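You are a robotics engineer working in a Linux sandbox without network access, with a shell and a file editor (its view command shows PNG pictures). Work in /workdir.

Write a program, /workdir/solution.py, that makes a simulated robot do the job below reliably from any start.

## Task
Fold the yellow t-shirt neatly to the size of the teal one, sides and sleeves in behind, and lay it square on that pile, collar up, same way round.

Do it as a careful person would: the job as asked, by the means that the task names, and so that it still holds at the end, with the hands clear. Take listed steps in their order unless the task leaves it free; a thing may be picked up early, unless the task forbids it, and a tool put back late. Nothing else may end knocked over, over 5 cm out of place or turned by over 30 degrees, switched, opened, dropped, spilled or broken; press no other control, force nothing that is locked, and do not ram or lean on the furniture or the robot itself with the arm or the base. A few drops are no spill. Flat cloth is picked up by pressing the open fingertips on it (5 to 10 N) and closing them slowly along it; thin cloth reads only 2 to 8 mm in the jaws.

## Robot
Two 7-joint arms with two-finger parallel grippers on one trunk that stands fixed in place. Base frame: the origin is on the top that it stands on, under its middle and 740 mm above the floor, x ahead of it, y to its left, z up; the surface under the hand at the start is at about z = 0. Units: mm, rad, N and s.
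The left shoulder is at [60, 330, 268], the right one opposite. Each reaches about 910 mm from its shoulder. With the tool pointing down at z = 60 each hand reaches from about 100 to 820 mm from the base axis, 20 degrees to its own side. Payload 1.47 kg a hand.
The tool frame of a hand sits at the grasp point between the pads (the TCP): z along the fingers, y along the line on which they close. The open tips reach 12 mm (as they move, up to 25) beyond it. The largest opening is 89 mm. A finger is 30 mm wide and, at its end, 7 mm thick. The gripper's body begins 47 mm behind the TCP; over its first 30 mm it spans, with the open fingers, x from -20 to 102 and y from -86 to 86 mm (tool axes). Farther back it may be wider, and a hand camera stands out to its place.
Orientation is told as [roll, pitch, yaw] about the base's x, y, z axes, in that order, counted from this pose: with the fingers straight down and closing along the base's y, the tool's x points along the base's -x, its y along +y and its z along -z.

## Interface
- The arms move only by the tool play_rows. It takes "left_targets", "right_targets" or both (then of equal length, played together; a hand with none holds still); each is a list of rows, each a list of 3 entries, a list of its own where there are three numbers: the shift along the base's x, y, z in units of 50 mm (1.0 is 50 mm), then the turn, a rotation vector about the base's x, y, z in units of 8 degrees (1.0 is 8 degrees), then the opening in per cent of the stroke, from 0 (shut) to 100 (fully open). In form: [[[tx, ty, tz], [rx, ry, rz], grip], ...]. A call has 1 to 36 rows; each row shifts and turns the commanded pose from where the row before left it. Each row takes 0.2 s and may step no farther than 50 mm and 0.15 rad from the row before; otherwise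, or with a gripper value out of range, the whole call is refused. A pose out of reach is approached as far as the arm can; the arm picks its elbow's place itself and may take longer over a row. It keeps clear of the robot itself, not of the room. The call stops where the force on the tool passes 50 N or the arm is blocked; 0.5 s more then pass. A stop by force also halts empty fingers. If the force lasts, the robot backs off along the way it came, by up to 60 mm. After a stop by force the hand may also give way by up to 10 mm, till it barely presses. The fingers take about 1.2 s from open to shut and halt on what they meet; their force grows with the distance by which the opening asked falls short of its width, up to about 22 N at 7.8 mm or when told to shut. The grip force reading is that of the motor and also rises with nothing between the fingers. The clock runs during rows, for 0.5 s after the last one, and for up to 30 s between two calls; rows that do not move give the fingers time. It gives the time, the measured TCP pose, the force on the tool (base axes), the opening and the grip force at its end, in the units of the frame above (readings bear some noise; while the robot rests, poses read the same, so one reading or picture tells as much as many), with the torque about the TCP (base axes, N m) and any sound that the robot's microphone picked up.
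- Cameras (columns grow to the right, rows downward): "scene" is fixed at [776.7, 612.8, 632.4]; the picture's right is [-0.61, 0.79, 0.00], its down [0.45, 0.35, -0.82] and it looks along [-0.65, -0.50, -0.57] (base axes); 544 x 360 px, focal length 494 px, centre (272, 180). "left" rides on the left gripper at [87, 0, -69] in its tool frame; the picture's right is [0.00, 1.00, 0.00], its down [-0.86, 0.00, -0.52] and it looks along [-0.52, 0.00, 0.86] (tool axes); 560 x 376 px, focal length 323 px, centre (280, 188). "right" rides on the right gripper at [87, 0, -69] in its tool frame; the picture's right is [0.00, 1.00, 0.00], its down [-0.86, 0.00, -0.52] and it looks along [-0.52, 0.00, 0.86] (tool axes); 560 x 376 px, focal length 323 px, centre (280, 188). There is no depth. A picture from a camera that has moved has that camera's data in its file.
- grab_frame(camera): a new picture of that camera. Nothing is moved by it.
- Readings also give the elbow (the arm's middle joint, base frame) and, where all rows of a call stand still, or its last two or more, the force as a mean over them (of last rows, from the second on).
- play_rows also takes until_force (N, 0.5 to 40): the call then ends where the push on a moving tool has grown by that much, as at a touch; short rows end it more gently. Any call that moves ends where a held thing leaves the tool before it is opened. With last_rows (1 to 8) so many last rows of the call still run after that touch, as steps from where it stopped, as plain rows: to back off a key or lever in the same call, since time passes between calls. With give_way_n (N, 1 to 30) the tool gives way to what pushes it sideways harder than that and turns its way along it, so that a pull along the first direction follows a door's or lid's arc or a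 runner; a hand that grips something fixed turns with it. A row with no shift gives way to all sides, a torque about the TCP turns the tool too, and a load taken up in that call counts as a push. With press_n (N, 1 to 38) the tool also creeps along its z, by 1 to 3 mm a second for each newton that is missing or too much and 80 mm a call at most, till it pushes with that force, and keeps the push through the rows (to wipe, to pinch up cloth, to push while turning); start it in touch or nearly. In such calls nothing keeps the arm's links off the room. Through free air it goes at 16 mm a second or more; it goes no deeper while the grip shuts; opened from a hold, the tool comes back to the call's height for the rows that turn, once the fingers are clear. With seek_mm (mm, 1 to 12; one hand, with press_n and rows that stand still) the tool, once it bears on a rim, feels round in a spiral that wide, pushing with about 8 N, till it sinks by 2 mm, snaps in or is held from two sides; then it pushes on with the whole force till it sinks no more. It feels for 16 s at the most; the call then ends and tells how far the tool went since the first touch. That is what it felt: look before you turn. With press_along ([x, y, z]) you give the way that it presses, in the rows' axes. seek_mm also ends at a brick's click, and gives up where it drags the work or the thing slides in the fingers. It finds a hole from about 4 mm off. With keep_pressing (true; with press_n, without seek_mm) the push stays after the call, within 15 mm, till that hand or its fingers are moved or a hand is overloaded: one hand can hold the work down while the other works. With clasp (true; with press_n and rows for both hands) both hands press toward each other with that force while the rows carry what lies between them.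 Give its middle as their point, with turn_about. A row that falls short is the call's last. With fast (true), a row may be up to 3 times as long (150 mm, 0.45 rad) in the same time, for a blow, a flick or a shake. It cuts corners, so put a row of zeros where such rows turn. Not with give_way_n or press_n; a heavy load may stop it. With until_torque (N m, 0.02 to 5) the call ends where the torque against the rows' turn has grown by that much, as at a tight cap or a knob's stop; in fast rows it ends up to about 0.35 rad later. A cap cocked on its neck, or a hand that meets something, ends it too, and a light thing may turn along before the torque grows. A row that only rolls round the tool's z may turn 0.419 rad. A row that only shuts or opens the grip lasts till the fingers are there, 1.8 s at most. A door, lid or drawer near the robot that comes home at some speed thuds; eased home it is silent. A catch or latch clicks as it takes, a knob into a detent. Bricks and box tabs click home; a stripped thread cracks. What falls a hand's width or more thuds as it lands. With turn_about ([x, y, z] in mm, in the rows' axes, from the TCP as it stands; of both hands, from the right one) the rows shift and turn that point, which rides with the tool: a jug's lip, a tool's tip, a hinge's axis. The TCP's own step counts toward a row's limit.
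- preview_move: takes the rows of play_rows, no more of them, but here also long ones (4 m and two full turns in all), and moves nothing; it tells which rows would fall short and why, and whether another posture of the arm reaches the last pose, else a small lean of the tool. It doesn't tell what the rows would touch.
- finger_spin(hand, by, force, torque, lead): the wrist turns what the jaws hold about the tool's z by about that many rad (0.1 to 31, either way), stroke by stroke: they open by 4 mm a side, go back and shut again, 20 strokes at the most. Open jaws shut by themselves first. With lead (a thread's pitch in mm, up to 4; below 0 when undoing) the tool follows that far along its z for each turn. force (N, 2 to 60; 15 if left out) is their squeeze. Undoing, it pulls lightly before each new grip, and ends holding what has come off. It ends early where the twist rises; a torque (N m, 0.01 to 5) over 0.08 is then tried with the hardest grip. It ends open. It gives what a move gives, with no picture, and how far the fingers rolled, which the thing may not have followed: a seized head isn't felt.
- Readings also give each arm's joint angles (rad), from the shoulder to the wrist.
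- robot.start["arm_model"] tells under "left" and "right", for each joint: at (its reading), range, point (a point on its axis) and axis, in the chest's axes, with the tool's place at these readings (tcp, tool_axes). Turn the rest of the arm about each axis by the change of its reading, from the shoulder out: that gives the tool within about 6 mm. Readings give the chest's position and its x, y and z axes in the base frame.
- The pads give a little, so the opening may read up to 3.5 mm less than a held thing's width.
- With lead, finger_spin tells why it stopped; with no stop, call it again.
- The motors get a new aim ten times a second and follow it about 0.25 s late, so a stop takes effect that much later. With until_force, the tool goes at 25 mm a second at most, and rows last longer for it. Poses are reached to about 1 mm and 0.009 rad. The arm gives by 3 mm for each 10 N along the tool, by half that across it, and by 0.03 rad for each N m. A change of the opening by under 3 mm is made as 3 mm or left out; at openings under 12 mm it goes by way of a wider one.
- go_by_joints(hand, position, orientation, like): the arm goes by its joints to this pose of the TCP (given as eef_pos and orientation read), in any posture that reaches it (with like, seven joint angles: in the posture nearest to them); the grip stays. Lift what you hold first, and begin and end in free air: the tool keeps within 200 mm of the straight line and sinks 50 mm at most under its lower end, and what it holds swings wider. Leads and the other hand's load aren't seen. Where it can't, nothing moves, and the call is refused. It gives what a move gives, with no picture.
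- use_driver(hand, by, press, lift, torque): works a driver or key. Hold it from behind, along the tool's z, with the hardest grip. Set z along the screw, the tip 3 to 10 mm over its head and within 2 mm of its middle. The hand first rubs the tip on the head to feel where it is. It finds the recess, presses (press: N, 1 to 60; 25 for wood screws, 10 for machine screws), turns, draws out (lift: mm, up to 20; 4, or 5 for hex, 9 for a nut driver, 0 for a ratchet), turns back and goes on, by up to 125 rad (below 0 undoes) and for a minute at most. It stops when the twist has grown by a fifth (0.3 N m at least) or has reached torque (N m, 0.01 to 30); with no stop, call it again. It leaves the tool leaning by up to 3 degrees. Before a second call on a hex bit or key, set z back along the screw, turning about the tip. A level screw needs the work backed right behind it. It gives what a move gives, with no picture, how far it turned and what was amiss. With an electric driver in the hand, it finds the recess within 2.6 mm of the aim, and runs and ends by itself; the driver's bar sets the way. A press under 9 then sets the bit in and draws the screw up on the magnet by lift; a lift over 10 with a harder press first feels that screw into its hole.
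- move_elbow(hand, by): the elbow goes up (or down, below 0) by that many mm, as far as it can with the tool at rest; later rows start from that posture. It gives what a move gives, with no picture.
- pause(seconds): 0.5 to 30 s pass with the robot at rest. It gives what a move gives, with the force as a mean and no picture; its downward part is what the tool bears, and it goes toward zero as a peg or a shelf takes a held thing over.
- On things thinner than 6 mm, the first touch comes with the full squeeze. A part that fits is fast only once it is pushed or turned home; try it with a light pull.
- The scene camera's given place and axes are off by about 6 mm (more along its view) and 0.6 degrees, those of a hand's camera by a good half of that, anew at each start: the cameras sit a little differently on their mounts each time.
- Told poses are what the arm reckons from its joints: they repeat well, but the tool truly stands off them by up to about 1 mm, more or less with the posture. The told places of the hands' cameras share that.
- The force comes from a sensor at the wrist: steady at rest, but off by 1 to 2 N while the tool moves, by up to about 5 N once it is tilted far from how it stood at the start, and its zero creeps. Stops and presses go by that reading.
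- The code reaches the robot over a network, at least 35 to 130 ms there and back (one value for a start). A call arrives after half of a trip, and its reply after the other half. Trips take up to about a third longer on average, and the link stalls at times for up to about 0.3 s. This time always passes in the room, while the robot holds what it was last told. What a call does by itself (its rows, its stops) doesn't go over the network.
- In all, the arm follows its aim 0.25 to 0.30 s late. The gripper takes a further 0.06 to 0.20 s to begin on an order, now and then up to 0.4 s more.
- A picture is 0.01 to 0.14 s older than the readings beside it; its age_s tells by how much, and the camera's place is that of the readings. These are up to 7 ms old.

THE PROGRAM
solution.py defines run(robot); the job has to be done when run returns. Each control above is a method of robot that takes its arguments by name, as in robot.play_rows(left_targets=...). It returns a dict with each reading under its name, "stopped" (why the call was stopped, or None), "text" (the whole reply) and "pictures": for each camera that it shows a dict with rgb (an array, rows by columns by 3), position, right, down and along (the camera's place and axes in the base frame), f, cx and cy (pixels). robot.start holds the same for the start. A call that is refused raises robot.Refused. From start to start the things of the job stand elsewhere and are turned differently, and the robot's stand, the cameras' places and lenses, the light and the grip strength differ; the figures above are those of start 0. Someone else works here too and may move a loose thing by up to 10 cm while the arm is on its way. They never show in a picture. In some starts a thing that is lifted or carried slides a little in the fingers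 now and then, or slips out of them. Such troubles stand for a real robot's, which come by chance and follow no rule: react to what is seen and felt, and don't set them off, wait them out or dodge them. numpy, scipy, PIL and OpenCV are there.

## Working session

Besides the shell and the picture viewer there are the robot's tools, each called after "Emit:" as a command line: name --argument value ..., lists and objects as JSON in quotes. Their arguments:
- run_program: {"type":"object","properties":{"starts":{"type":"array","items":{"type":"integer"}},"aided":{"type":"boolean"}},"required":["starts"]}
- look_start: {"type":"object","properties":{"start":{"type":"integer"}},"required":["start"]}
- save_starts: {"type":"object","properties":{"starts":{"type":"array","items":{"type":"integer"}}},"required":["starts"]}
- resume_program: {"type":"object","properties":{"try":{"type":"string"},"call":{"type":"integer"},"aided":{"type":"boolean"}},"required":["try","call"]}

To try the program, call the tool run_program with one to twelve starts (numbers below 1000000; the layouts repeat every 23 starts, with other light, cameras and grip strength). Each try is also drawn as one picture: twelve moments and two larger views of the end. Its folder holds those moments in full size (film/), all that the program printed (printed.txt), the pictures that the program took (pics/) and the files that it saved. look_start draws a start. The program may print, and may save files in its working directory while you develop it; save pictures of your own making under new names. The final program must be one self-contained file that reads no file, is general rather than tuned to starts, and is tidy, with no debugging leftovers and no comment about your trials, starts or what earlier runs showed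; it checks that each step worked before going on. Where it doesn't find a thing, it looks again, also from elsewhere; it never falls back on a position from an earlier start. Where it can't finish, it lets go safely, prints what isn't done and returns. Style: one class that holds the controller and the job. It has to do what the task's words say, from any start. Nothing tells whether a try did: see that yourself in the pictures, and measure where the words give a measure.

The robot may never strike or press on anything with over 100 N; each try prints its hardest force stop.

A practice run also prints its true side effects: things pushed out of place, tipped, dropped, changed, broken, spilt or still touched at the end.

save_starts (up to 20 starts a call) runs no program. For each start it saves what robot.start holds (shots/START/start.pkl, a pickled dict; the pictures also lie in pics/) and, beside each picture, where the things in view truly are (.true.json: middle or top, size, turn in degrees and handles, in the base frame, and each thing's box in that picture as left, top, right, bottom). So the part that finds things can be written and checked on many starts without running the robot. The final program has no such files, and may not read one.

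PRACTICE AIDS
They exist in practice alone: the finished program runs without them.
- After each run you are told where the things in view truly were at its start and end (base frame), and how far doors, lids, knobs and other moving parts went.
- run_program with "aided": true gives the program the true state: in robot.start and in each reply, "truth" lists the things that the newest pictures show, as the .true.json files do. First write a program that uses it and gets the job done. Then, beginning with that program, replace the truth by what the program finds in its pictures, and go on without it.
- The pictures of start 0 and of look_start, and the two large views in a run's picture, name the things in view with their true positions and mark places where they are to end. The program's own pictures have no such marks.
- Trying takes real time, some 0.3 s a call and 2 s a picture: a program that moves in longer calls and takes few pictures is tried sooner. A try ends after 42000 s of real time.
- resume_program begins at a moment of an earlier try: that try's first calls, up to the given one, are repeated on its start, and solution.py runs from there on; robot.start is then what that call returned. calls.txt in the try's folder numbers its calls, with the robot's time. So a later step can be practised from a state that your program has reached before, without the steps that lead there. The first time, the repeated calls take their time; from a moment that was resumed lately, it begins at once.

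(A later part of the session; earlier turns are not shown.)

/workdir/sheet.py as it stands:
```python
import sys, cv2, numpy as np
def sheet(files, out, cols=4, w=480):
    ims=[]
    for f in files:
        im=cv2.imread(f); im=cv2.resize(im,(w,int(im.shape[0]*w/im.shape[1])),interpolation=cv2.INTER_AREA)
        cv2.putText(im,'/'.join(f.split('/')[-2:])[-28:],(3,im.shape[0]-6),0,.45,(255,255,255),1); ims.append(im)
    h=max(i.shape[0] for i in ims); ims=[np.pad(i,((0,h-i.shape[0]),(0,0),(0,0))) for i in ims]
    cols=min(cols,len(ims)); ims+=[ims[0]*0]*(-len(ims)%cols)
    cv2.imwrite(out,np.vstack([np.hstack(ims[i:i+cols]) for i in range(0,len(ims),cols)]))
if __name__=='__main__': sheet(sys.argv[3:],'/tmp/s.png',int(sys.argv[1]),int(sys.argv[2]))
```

View /tmp/a.png

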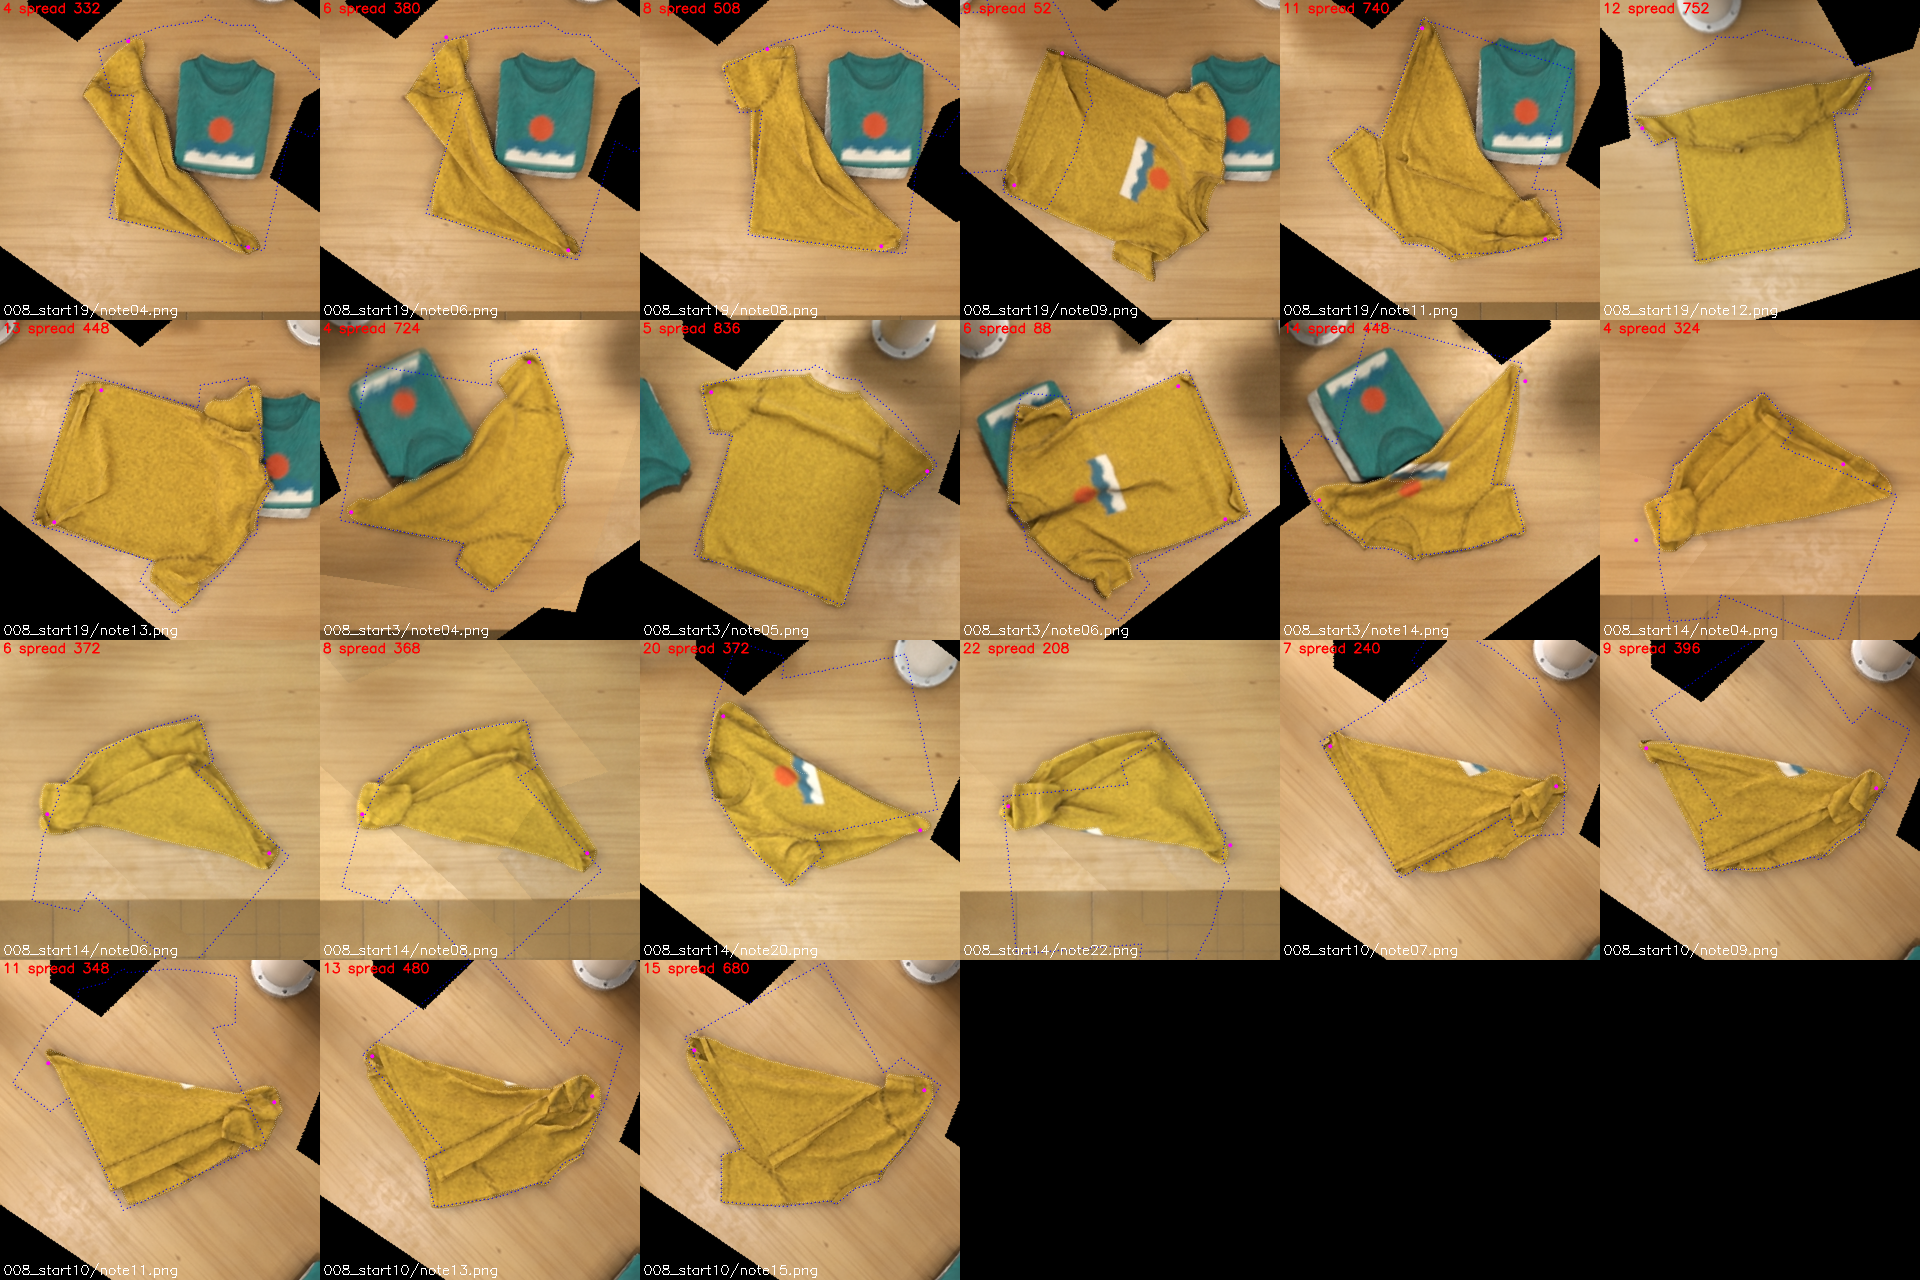

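View /tmp/b.png

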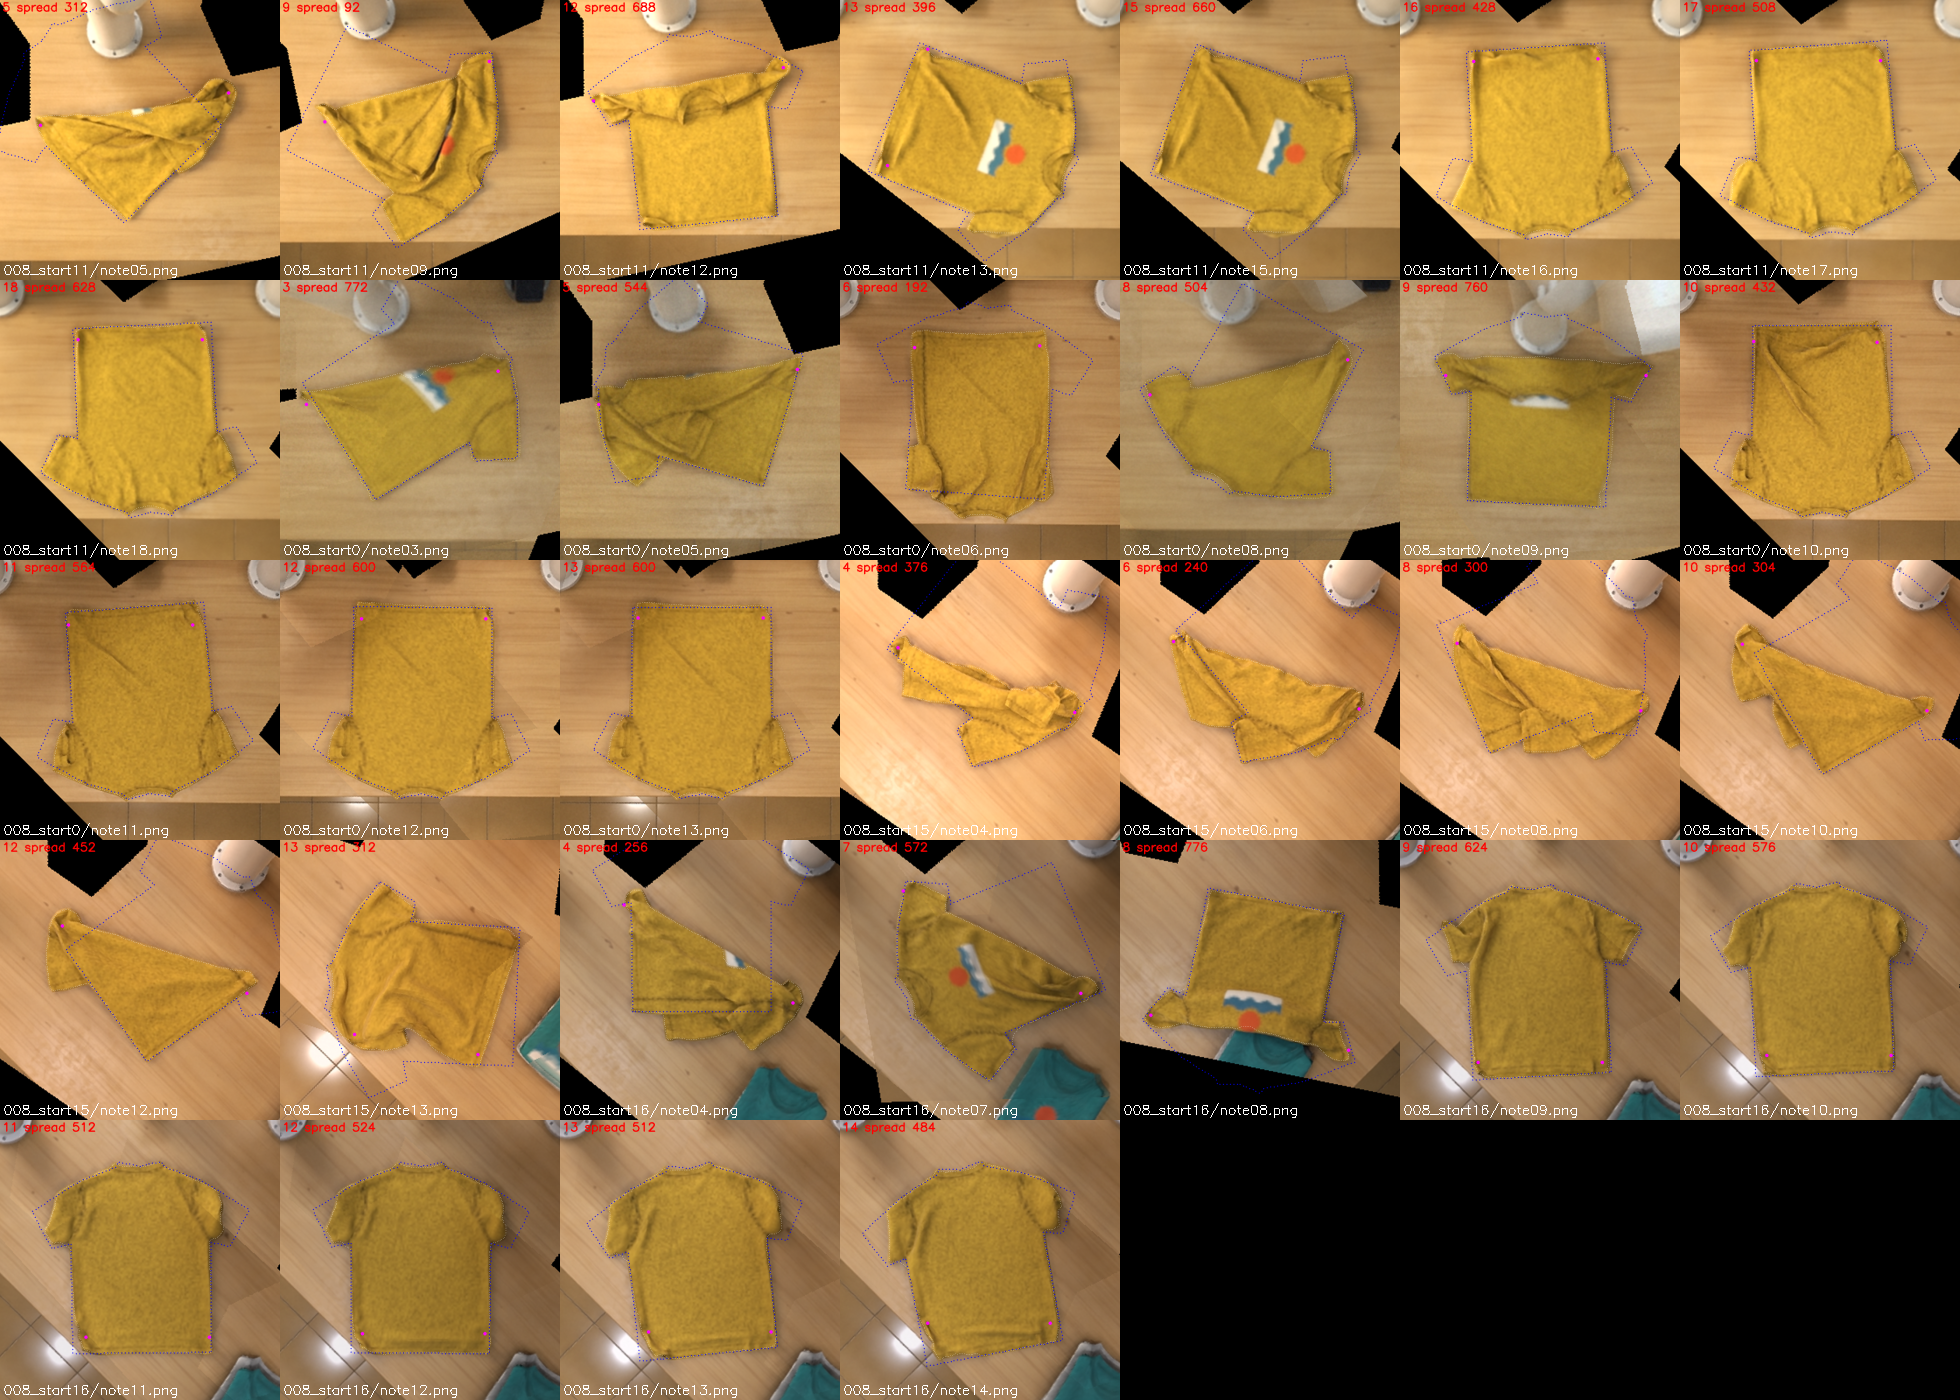

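```bash
cd /workdir/runs && grep -h SCAN 008_start18/log.txt 008_start14/log.txt | tr '\n' ';'; echo; for s in 16 3 19; do grep "  pile" 008_start$s/log.txt | cut -c1-30 | tr '\n' ';'; echo; done; echo; grep -B9 "NOTE 8 hitch" 008_start3/log.txt | cut -c1-230; grep -B8 "NOTE 11 hitch" 008_start3/log.txt | cut -c1-230; echo; grep -B5 "NOTE 11 hitch" 008_start14/log.txt | cut -c1-300; grep -B5 "NOTE 13 hitch" 008_start14/log.txt | cut -c1-300; echo; grep -B14 "NOTE 14 hitch" 008_start0/log.txt | cut -c1-330
```

```text
variant SCAN [400, 600];SCAN 400 0 [105, 105] [-20];SCAN 400 30 [105, 105] [-20];SCAN 400 -30 [105, 105] [-20];SCAN 400 55 [105, 105] [-25];SCAN 400 -55 [105, 105] [-25];SCAN 600 0 [105, 105] [-20];SCAN 600 30 [105, 105] [-20];SCAN 600 -30 [105, 105] [-20];SCAN 600 55 [105, 105] [-32];SCAN 600 -55 [105, 105] [-32];variant SCAN [(400+200j), (560+150j)];SCAN (400+200j) 0 [105, 105] [-20];SCAN (400+200j) 30 [105, 105] [-20];SCAN (400+200j) -30 [105, 105] [-25];SCAN (400+200j) 55 [105, 105] [-20];SCAN (400+200j) -55 [105, 105] [-45];SCAN (560+150j) 0 [105, 105] [-20];SCAN (560+150j) 30 [105, 105] [-20];SCAN (560+150j) -30 [105, 105] [-24];SCAN (560+150j) 55 [105, 105] [-24];SCAN (560+150j) -55 [105, 105] [-44];
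  pile (672+233j) yaw 56 size ;  pile (674+234j) yaw 56 size ;  pile (673+234j) yaw 57 size ;  pile (673+234j) yaw 56 size ;  pile (673+234j) yaw 57 size ;  pile (673+234j) yaw 57 size ;  pile (673+234j) yaw 56 size ;  pile (743+225j) yaw 59 size ;  pile (744+225j) yaw 58 size ;  pile (744+226j) yaw 59 size ;  pile (744+225j) yaw 58 size ;  pile (744+225j) yaw 57 size ;  pile (745+227j) yaw 59 size ;  pile (744+225j) yaw 57 size ;
  pile (306-201j) yaw -63 size;  pile (306-201j) yaw -63 size;  pile (306-201j) yaw -62 size;  pile (305-200j) yaw -63 size;  pile (306-201j) yaw -63 size;  pile (306-201j) yaw -63 size;  pile (306-200j) yaw -63 size;  pile (306-200j) yaw -62 size;  pile (306-200j) yaw -62 size;  pile (300-185j) yaw -57 size;  pile (299-184j) yaw -57 size;  pile (272-196j) yaw -60 size;  pile (272-195j) yaw -60 size;  pile (272-195j) yaw -60 size;  pile (272-195j) yaw -60 size;  pile (272-196j) yaw -60 size;
  pile (353+223j) yaw 84 size ;  pile (353+224j) yaw 85 size ;  pile (353+224j) yaw 84 size ;  pile (354+223j) yaw 85 size ;  pile (353+223j) yaw 84 size ;  pile (352+227j) yaw 84 size ;  pile (351+227j) yaw 85 size ;  pile (337+241j) yaw 90 size ;  pile (337+242j) yaw 90 size ;  pile (335+242j) yaw 90 size ;  pile (337+241j) yaw 90 size ;  pile (338+240j) yaw 90 size ;  pile (338+240j) yaw 90 size ;

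  pile (306-200j) yaw -63 size (176+212j) edges [(0, np.float64(730.0)), (-90, np.float64(418.0))]
  #161 [4789|233.9] step/look/fly n=16 L[384, 140, 523] F[1, 0, -1] w88.9/0 R[259, -569, 324] F[-1, 0, 0] w88.9/0
NOTE 7 drawn score=495.26 ends=[(338.7+355.57j), (400.56-135.81j)]
  truth {'centre': [419.0, 94.0, 13.0], 'corners': [[529.0, -80.0, 6.0], [366.0, 346.0, 12.0], [331.0, 353.0, 2.0], [401.0, -135.0, 16.0]], 'top_z': 38.0, 'own_corners': [[342.0, 356.0, 10.0], [354.0, 134.0, 2.0], [401.0, -71.0, 1
  plan span 455 cost 9 at (585+60j) way -10 side -1
  #164 [4820|241.9] lay_out/lay_out/take n=31 L[342, 350, 98] F[0, 0, 0] w49.7/0 R[401, -130, 99] F[0, 0, 0] w49.7/0
  sight left (339+356j) 0j
  sight right (401-136j) (4+4j)
  #167 [4847|243.2] lay_out/lay_out/take n=2 L[338, 351, 61] F[-1, 1, -2] w49.7/0 R[405, -128, 63] F[0, 0, 1] w49.7/0 STOP stopped in row 2 (right hand): the force on the tool passed its limit at 50 N (the readings are from after 
NOTE 8 hitch stopped in row 2 (right hand): the force on the tool passed its limit at 50 N (the readings are from after the stop); the commanded pose is now the measured one 
  #201 [5556|301.5] lay_out/lay_out/take n=31 L[334, 361, 100] F[0, 0, 0] w50.4/0 R[414, -125, 99] F[0, 0, 0] w50.0/0
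  sight left (332+366j) (-2-2j)
  sight right (414-130j) 2j
  #204 [5570|302.8] lay_out/lay_out/take n=2 L[332, 359, 39] F[0, 0, 0] w50.4/0 R[416, -123, 40] F[1, -1, 5] w52.1/2
  #205 [5598|303.8] <genexpr>/lay_out/lay_out/take/pinch n=2 L[332, 359, 33] F[0, 0, 0] w50.4/0 R[415, -123, 39] F[1, -1, 4] w52.5/1
  #206 [5624|304.8] <genexpr>/lay_out/lay_out/take/pinch n=2 L[332, 359, 29] F[0, 0, 0] w50.4/0 R[416, -123, 37] F[2, -1, 4] w52.5/0
  #207 [5657|305.8] <genexpr>/lay_out/lay_out/take/pinch n=2 L[334, 359, 26] F[-1, -1, 6] w51.1/2 R[415, -123, 36] F[2, 0, 4] w52.5/1
  #208 [5821|308.3] <genexpr>/lay_out/lay_out/take/pinch n=7 L[343, 340, 28] F[-1, 2, 11] w3.5/12 R[416, -101, 32] F[-1, -1, 2] w0.0/20
NOTE 11 hitch the fingers caught no cloth 

  #365 [7258|353.8] <genexpr>/lay_out/lay_out/take/pinch n=2 L[430, 146, 89] F[0, 0, 0] w50.0/0 R[344, -315, 54] F[0, 0, 0] w49.5/0
  #366 [7273|354.8] <genexpr>/lay_out/lay_out/take/pinch n=2 L[430, 146, 83] F[0, 0, 0] w50.0/0 R[344, -315, 48] F[0, 0, 0] w49.5/0
  #367 [7297|355.9] <genexpr>/lay_out/lay_out/take/pinch n=2 L[431, 147, 77] F[0, 0, 0] w50.0/0 R[344, -315, 43] F[0, 0, 0] w49.5/0
  #368 [7328|356.9] <genexpr>/lay_out/lay_out/take/pinch n=2 L[432, 148, 72] F[0, 0, 0] w50.0/0 R[345, -315, 38] F[0, 0, 0] w49.5/0
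  #369 [7357|357.9] <genexpr>/lay_out/lay_out/take/pinch n=7 L[432, 148, 73] F[0, 0, 0] w20.0/0 R[345, -312, 37] F[0, 0, 0] w19.5/0 STOP stopped in row 3 (left hand): the arm was blocked (upper arm on the robot's body); the commanded pose is now t
NOTE 11 hitch stopped in row 3 (left hand): the arm was blocked (upper arm on the robot's body); the commanded pose is now the measured one 
  #383 [7522|376.4] <genexpr>/draw_out/take n=2 L[429, 146, 93] F[0, 0, 0] w50.0/0
  #384 [7526|377.4] open_out/<genexpr>/draw_out/take/pinch n=2 L[429, 146, 87] F[0, 0, 0] w50.0/0
  #385 [7530|378.4] open_out/<genexpr>/draw_out/take/pinch n=2 L[429, 146, 81] F[0, 0, 0] w50.0/0
  #386 [7533|379.4] open_out/<genexpr>/draw_out/take/pinch n=2 L[430, 146, 74] F[0, 0, -1] w50.0/0
  #387 [7536|380.5] open_out/<genexpr>/draw_out/take/pinch n=2 L[431, 147, 72] F[0, 0, 0] w50.0/0 STOP stopped in row 1 (left hand): the arm was blocked; the commanded pose is now the measured one
NOTE 13 hitch stopped in row 1 (left hand): the arm was blocked; the commanded pose is now the measured one 

  #316 [9446|508.8] <genexpr>/lay_out/lay_out/take/pinch n=2 L[184, 153, 30] F[1, 0, 0] w50.0/0 R[162, -143, 28] F[0, 0, 0] w50.0/0
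  #317 [9475|509.9] <genexpr>/lay_out/lay_out/take/pinch n=2 L[184, 153, 26] F[0, 0, 3] w50.0/0 R[163, -142, 24] F[0, 1, 4] w50.5/1
  #318 [9505|510.8] <genexpr>/lay_out/lay_out/take/pinch n=2 L[184, 152, 25] F[-1, 0, 4] w50.5/1 R[164, -142, 24] F[0, 1, 6] w50.8/1
  #319 [9591|512.8] <genexpr>/lay_out/lay_out/take/pinch n=7 L[193, 132, 27] F[-1, 1, 10] w4.5/3 R[178, -129, 27] F[-2, -1, 10] w3.5/5
  #320 [9877|520.8] <genexpr>/lay_out/lay_out n=36 L[408, 143, 152] F[1, 0, 0] w4.0/3 R[409, -143, 152] F[0, 1, -1] w3.2/4
  #321 [9993|523.8] <genexpr>/lay_out/lay_out n=9 L[180, 142, 29] F[0, 0, 0] w4.5/2 R[180, -143, 28] F[0, 1, 1] w3.5/4
  #323 [10055|525.6] lay_out/release/release n=2 L[180, 142, 29] F[0, 0, 0] w30.5/0 R[180, -143, 28] F[0, 0, 0] w29.5/0
  #324 [10079|526.4] lay_out/release/release n=5 L[180, 142, 29] F[0, 0, 0] w30.5/0 R[165, -143, 30] F[0, 0, 0] w29.5/0
  #326 preview step/find_pile/find_pile/fly/approach/feasible: left hand would fall short: row 4 (row 4: the arm would meet the robot's body; short by 68.0 mm and 0.384 rad; another posture of the arm reaches the last pose)
  #327 preview step/find_pile/find_pile/fly/park/feasible: left hand would fall short: row 4 (row 4: the arm would meet the robot's body; short by 90.0 mm and 0.524 rad; another posture of the arm reaches the last pose)
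  #328 preview step/find_pile/find_pile/fly/park/feasible: left hand would fall short: row 4 (row 4: the arm would meet the robot's body; short by 90.0 mm and 0.524 rad; another posture of the arm reaches the last pose)
  #330 [10272|532.7] find_pile/fly/park n=27 R[259, -567, 324] F[0, 0, 0] w88.8/0
  #331 preview step/find_pile/find_pile/fly/park/feasible: left hand would fall short: row 4 (row 4: the arm would meet the robot's body; short by 90.0 mm and 0.524 rad; another posture of the arm reaches the last pose)
  #332 preview step/find_pile/find_pile/fly/approach/feasible: left hand would fall short: row 4 (row 4: the arm would meet the robot's body; short by 68.0 mm and 0.384 rad; another posture of the arm reaches the last pose)
NOTE 14 hitch no clear way for the arms 
```

```bash
cd /workdir/runs && cat 008_start*/log.txt | grep "preview" | sed -e 's/.*fall short[^(]*(//' -e 's/[0-9.]\+/N/g' | cut -c1-90 | sort | uniq -c | sort -rn | head -20; sed -n '/NOTE 3 /,/NOTE 6 /p' 008_start18/log.txt | grep -v truth | cut -c1-175
```

```text
     27 row N: the arm would meet the robot's body; short by N mm and N rad; another posture of th
      9 row N: the arm would meet the other arm; short by N mm and N rad; another posture of the a
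NOTE 3 drawn score=503.55 ends=[(323.47+396.84j), (238.4-99.47j)]
  plan span 464 cost 3 at (300-105j) way -170 side 1
  #186 [1499|105.7] lay_out/lay_out/take n=28 L[322, 391, 100] F[0, 0, 0] w49.9/0 R[241, -95, 100] F[0, 0, 0] w49.7/0
  sight left (323+397j) -6j
  sight right (238-99j) (-6-2j)
  #189 [1531|107.0] lay_out/lay_out/take n=2 L[323, 386, 38] F[0, 0, 0] w49.9/0 R[236, -97, 39] F[0, 0, 0] w49.7/0
  #190 [1572|108.0] <genexpr>/lay_out/lay_out/take/pinch n=2 L[324, 385, 33] F[0, 0, 0] w49.9/0 R[236, -97, 34] F[0, 0, 0] w49.7/0
  #191 [1611|109.0] <genexpr>/lay_out/lay_out/take/pinch n=2 L[324, 385, 28] F[0, 0, 2] w49.9/1 R[236, -97, 28] F[0, 0, 0] w49.7/0
  #192 [1647|110.0] <genexpr>/lay_out/lay_out/take/pinch n=2 L[324, 385, 27] F[-1, 0, 6] w50.4/1 R[237, -96, 24] F[-1, 0, 4] w49.9/1
  #193 [1741|112.0] <genexpr>/lay_out/lay_out/take/pinch n=7 L[322, 365, 30] F[0, 2, 7] w3.2/6 R[248, -79, 27] F[-1, -2, 8] w3.7/6
  #194 [1970|118.0] <genexpr>/lay_out/lay_out n=27 L[653, 172, 382] F[0, 0, 0] w2.8/6 R[722, -247, 380] F[0, 1, 0] w3.7/6
  #196 [2034|120.1] <genexpr>/lay_out/lay_out n=1 L[649, 205, 381] F[0, -1, 0] w2.8/6 R[729, -275, 380] F[0, 1, 0] w3.7/6
  #198 [2170|123.9] <genexpr>/lay_out/lay_out n=16 L[258, 130, 32] F[0, 0, 0] w3.2/5 R[341, -341, 32] F[0, 0, 1] w3.7/7
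  #200 [2228|125.6] lay_out/release/release n=2 L[259, 131, 32] F[0, 0, 0] w29.9/0 R[341, -341, 32] F[0, 0, 0] w29.7/0
  #201 [2268|127.2] lay_out/release/release n=5 L[227, 124, 107] F[0, 0, 0] w29.9/0 R[311, -346, 107] F[0, 0, 0] w29.7/0
  #204 [2288|133.6] find_pile/find_pile/fly n=28 L[465, 242, 352] F[0, 0, 0] w88.8/0 R[260, -567, 325] F[-1, 0, 0] w88.3/0
  pile (512+232j) yaw 104 size (176+214j) edges [(0, np.float64(742.0)), (90, np.float64(474.0))]
  #207 [2300|137.7] step/look/fly n=16 L[258, 567, 324] F[0, 0, 0] w88.8/0 R[411, -105, 522] F[0, 0, 0] w88.3/0
NOTE 4 spread score=708.0 hems=[1.0, 0.0] sleeves=[1.0, 1.0] front=1.0 flat=0.0 ends=[(257.8+130.3j), (341.21-341.02j)] at (551-201j) 152
  plan span 445 cost 6 at (285-195j) way -170 side 1
  #210 [2317|142.3] lay_out/lay_out/take n=18 L[559, 62, 100] F[0, 0, 0] w49.9/0 R[346, -350, 98] F[0, 0, 0] w49.7/0
  sight left (562+66j) (-4+2j)
  sight right (345-356j) -2j
  #213 [2330|143.6] lay_out/lay_out/take n=2 L[554, 64, 39] F[0, 0, 0] w49.9/0 R[346, -352, 39] F[0, 0, 0] w49.7/0
  #214 [2357|144.6] <genexpr>/lay_out/lay_out/take/pinch n=2 L[555, 64, 33] F[0, 0, 0] w49.9/0 R[347, -352, 34] F[-1, 0, 0] w49.7/0
  #215 [2386|145.6] <genexpr>/lay_out/lay_out/take/pinch n=2 L[554, 64, 26] F[0, 0, 0] w49.9/0 R[347, -352, 28] F[0, 0, 0] w49.7/0
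  #216 [2422|146.8] <genexpr>/lay_out/lay_out/take/pinch n=2 L[555, 64, 25] F[-2, 1, 6] w50.4/0 R[347, -352, 25] F[-2, 1, 7] w49.9/1
  #217 [2503|148.8] <genexpr>/lay_out/lay_out/take/pinch n=7 L[543, 46, 27] F[0, 1, 8] w2.3/28 R[351, -331, 27] F[-1, -1, 5] w3.7/3
  #218 [2706|154.2] <genexpr>/lay_out/lay_out n=24 L[654, 81, 398] F[0, 0, 0] w2.3/28 R[725, -321, 400] F[0, 0, 0] w2.3/28
  #220 [2772|156.2] <genexpr>/lay_out/lay_out n=1 L[653, 109, 397] F[0, -2, 0] w2.3/28 R[730, -353, 400] F[0, 2, 0] w2.3/28
  #222 [2923|160.2] <genexpr>/lay_out/lay_out n=17 L[245, 33, 32] F[1, -1, 1] w2.3/28 R[326, -422, 32] F[0, 1, 2] w2.3/28
  #224 [2968|161.8] lay_out/release/release n=2 L[245, 33, 32] F[0, 0, 0] w29.7/0 R[325, -421, 31] F[0, 0, 0] w29.7/0
  #225 [3001|163.4] lay_out/release/release n=5 L[215, 27, 107] F[0, 0, 0] w29.7/0 R[296, -427, 107] F[0, 0, 0] w29.7/0
  #228 [3021|169.1] find_pile/find_pile/fly n=25 L[466, 243, 352] F[0, 0, 0] w88.8/0 R[259, -568, 323] F[0, 0, 0] w88.3/0
  pile (512+231j) yaw 104 size (177+213j) edges [(0, np.float64(742.0)), (90, np.float64(474.0))]
  #231 [3034|173.2] step/look/fly n=16 L[259, 568, 324] F[0, 1, 0] w88.8/0 R[402, -185, 522] F[-1, 0, 0] w88.3/0
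NOTE 5 spread score=840.0 hems=[1.0, 1.0] sleeves=[1.0, 1.0] front=0.0 flat=0.0 ends=[(245.21+32.93j), (325.66-421.71j)] at (160-228j) 11
  plan span 282 cost 33 at (660-60j) way -0 side -1
  #234 [3051|178.8] lay_out/lay_out/take n=19 L[558, 4, 100] F[0, 0, 0] w49.7/0 R[605, -282, 99] F[0, 0, 0] w49.7/0
  sight left (560+8j) (-2+2j)
  sight right (609-284j) 2j
  #237 [3061|180.1] lay_out/lay_out/take n=2 L[554, 5, 39] F[0, 0, 0] w49.7/0 R[603, -280, 39] F[0, 0, 0] w49.7/0
  #238 [3085|181.1] <genexpr>/lay_out/lay_out/take/pinch n=2 L[555, 5, 32] F[0, 0, 0] w49.7/0 R[604, -280, 33] F[0, 0, 0] w49.7/0
  #239 [3124|182.1] <genexpr>/lay_out/lay_out/take/pinch n=2 L[555, 6, 26] F[0, 0, 0] w49.7/0 R[604, -280, 28] F[0, 0, 1] w49.7/0
  #240 [3169|183.2] <genexpr>/lay_out/lay_out/take/pinch n=2 L[555, 4, 25] F[-2, 1, 6] w50.4/1 R[604, -280, 26] F[-1, -1, 6] w49.9/2
  #241 [3285|185.2] <genexpr>/lay_out/lay_out/take/pinch n=7 L[544, -12, 27] F[1, 1, 6] w3.2/4 R[586, -272, 28] F[2, 0, 6] w3.7/9
  #242 [3547|193.2] <genexpr>/lay_out/lay_out n=36 L[618, 81, 57] F[0, -1, 0] w3.2/5 R[618, -201, 58] F[0, 0, 0] w3.2/8
  #243 [3585|194.4] <genexpr>/lay_out/lay_out n=3 L[658, 81, 29] F[0, -1, 3] w3.2/6 R[658, -201, 28] F[-1, 0, 4] w3.2/8
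  #245 [3703|197.9] lay_out/release/release n=2 L[659, 79, 29] F[0, 0, 1] w29.9/0 R[658, -202, 28] F[0, -1, 2] w30.4/0
  #246 [3738|199.5] lay_out/release/release n=5 L[687, 82, 99] F[0, 0, 0] w29.9/0 R[688, -201, 102] F[0, 0, 0] w30.4/0
  #249 [3755|204.4] find_pile/find_pile/fly n=17 L[464, 242, 352] F[0, 0, 0] w88.8/0 R[261, -568, 324] F[0, 0, 0] w88.8/0
  pile (512+231j) yaw 104 size (177+214j) edges [(0, np.float64(742.0)), (90, np.float64(474.0))]
  #252 [3774|209.2] step/look/fly n=16 L[259, 567, 324] F[0, 0, 0] w88.8/0 R[408, -88, 522] F[0, 0, 0] w88.8/0
  #255 [3782|211.6] step/look/fly n=7 L[259, 568, 324] F[0, 0, 0] w88.8/0 R[593, 2, 521] F[-1, 0, 0] w88.8/0
NOTE 6 spread score=580.0 hems=[1.0, 1.0] sleeves=[0.0, 0.0] front=0.0 flat=0.0 ends=[(658.38+81.02j), (658.21-201.25j)] at (257-73j) 1
```

```bash
cd /workdir/runs && grep -c REFUSED 008_start*/log.txt | tr '\n' ' '; grep -h REFUSED 008_start*/log.txt | cut -c1-200 | head -3; grep -B12 "NOTE 4 hitch" 008_start10/log.txt | cut -c1-330 | grep -v "n=2 "; grep -B12 "NOTE 14 hitch" 008_start11/log.txt | cut -c1-330| grep -v "n=2 "; grep -h "meet the other" 008_start*/log.txt | cut -c1-140; grep -h "sight" 008_start*/log.txt | awk '{print $NF}' | python3 -c "
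import sys,numpy as np
e=np.abs([complex(l) for l in sys.stdin]); print(len(e),np.percentile(e,[50,90,99,100]))"; python3 ../sheet.py 4 480 008_start10/note03.png 008_start10/note05.png 008_start11/note13.png 008_start11/note15.png $(ls 008_start14/scene3[3-9]* | head -4)  $(ls 008_start0/scene3* | tail -4)
```

```text
008_start0/log.txt:0 008_start10/log.txt:0 008_start11/log.txt:0 008_start13/log.txt:0 008_start14/log.txt:0 008_start15/log.txt:0 008_start16/log.txt:0 008_start18/log.txt:0 008_start19/log.txt:0 008_start2/log.txt:0 008_start20/log.txt:0 008_start3/log.txt:0   #61 [1453|91.2] step/look/fly n=19 L[260, 566, 325] F[0, 0, 0] w88.8/0 R[326, -62, 522] F[0, 0, 0] w88.8/0
NOTE 3 drawn score=473.13 ends=[(355.38-287.86j), (389.98+184j)]
  truth {'centre': [361.0, -20.0, 14.0], 'corners': [[337.0, 174.0, 18.0], [345.0, -278.0, 24.0], [353.0, -292.0, 14.0], [501.0, 126.0, 2.0]], 'top_z': 46.0, 'own_corners': [[348.0, -271.0, 19.0], [334.0, -126.0, 2.0], [495.0, 137.0, 1.0], [300.0, 17.0, 1.0]], 'lies_open': 0.4, 'neck': [356.0, 122.0, 16.0]}
  plan span 433 cost 2 at (300+90j) way 170 side 1
  #64 [1470|95.5] lay_out/lay_out/take n=13 L[390, 180, 98] F[0, 1, 0] w49.6/0 R[355, -282, 100] F[0, 0, 0] w50.0/0
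  sight left (390+184j) (4+4j)
  sight right (355-288j) (-6-24j)
  #67 [1532|97.8] lay_out/lay_out/take n=3 L[394, 182, 39] F[0, 0, 0] w49.6/0 R[348, -307, 39] F[0, 0, 0] w50.0/0
  #71 [1713|103.2] <genexpr>/lay_out/lay_out/take/pinch n=7 L[395, 160, 28] F[2, 1, 6] w3.2/7 R[347, -286, 28] F[-1, -1, 7] w0.0/20
NOTE 4 hitch the fingers caught no cloth 
NOTE 13 spread score=396.0 hems=[0.0, 0.0] sleeves=[0.0, 0.0] front=0.0 flat=0.0 ends=[(180.14-73.49j), (446.23-165.66j)] at (476+253j) -112
  truth {'centre': [392.0, 61.0, 3.0], 'corners': [[171.0, -90.0, 4.0], [459.0, -195.0, 12.0], [598.0, 145.0, -4.0], [234.0, 255.0, 1.0]], 'top_z': 29.0, 'own_corners': [[175.0, -85.0, 12.0], [464.0, -187.0, 10.0], [610.0, 72.0, -41.0], [265.0, 256.0, 11.0]], 'lies_open': 0.92, 'neck': [456.0, 244.0, 2.0]}
  #292 preview genexpr>/draw_out/take/plan_take/approach/feasible: left hand would fall short: row 10, 11, 12, 13 (row 10: the arm would meet the other arm; short by 21.0 mm and 0.052 rad; another posture of the arm reaches the last pose)
  #293 preview genexpr>/draw_out/take/plan_take/approach/feasible: left hand would fall short: row 9, 10, 11, 12, 13 (row 9: the arm would meet the other arm; short by 18.0 mm and 0.052 rad; another posture of the arm reaches the last pose)
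  #296 [8532|470.6] <genexpr>/draw_out/take n=16 L[248, 249, 98] F[0, 0, 0] w50.0/0 R[260, -567, 324] F[0, 1, 0] w88.8/0
  sight left (245+252j) 8j
  #303 [8609|477.6] open_out/<genexpr>/draw_out/take/pinch n=7 L[265, 242, 41] F[0, 0, 1] w0.0/23
NOTE 14 hitch the fingers caught no cloth 
  #153 preview genexpr>/draw_out/take/plan_take/approach/feasible: left hand would fall short: row 10, 11, 12, 13 (row 10: the arm would mee
  #154 preview genexpr>/draw_out/take/plan_take/approach/feasible: left hand would fall short: row 8, 9, 10, 11 (row 8: the arm would meet t
  #270 preview lay_out/lay_out/take/plan_take/approach/feasible: left hand would fall short: row 12 (row 12: the arm would meet the other ar
  #292 preview genexpr>/draw_out/take/plan_take/approach/feasible: left hand would fall short: row 10, 11, 12, 13 (row 10: the arm would mee
  #293 preview genexpr>/draw_out/take/plan_take/approach/feasible: left hand would fall short: row 9, 10, 11, 12, 13 (row 9: the arm would m
  #332 preview genexpr>/draw_out/take/plan_take/approach/feasible: right hand would fall short: row 12, 13 (row 12: the arm would meet the o
  #333 preview genexpr>/draw_out/take/plan_take/approach/feasible: right hand would fall short: row 15, 16 (row 15: the arm would meet the o
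  #335 preview genexpr>/draw_out/take/plan_take/approach/feasible: right hand would fall short: row 10, 11, 12, 13 (row 10: the arm would me
  #336 preview genexpr>/draw_out/take/plan_take/approach/feasible: right hand would fall short: row 13, 14, 15, 16 (row 13: the arm would me
271 [ 4.47213595  8.48528137 16.94469575 24.73863375]
```

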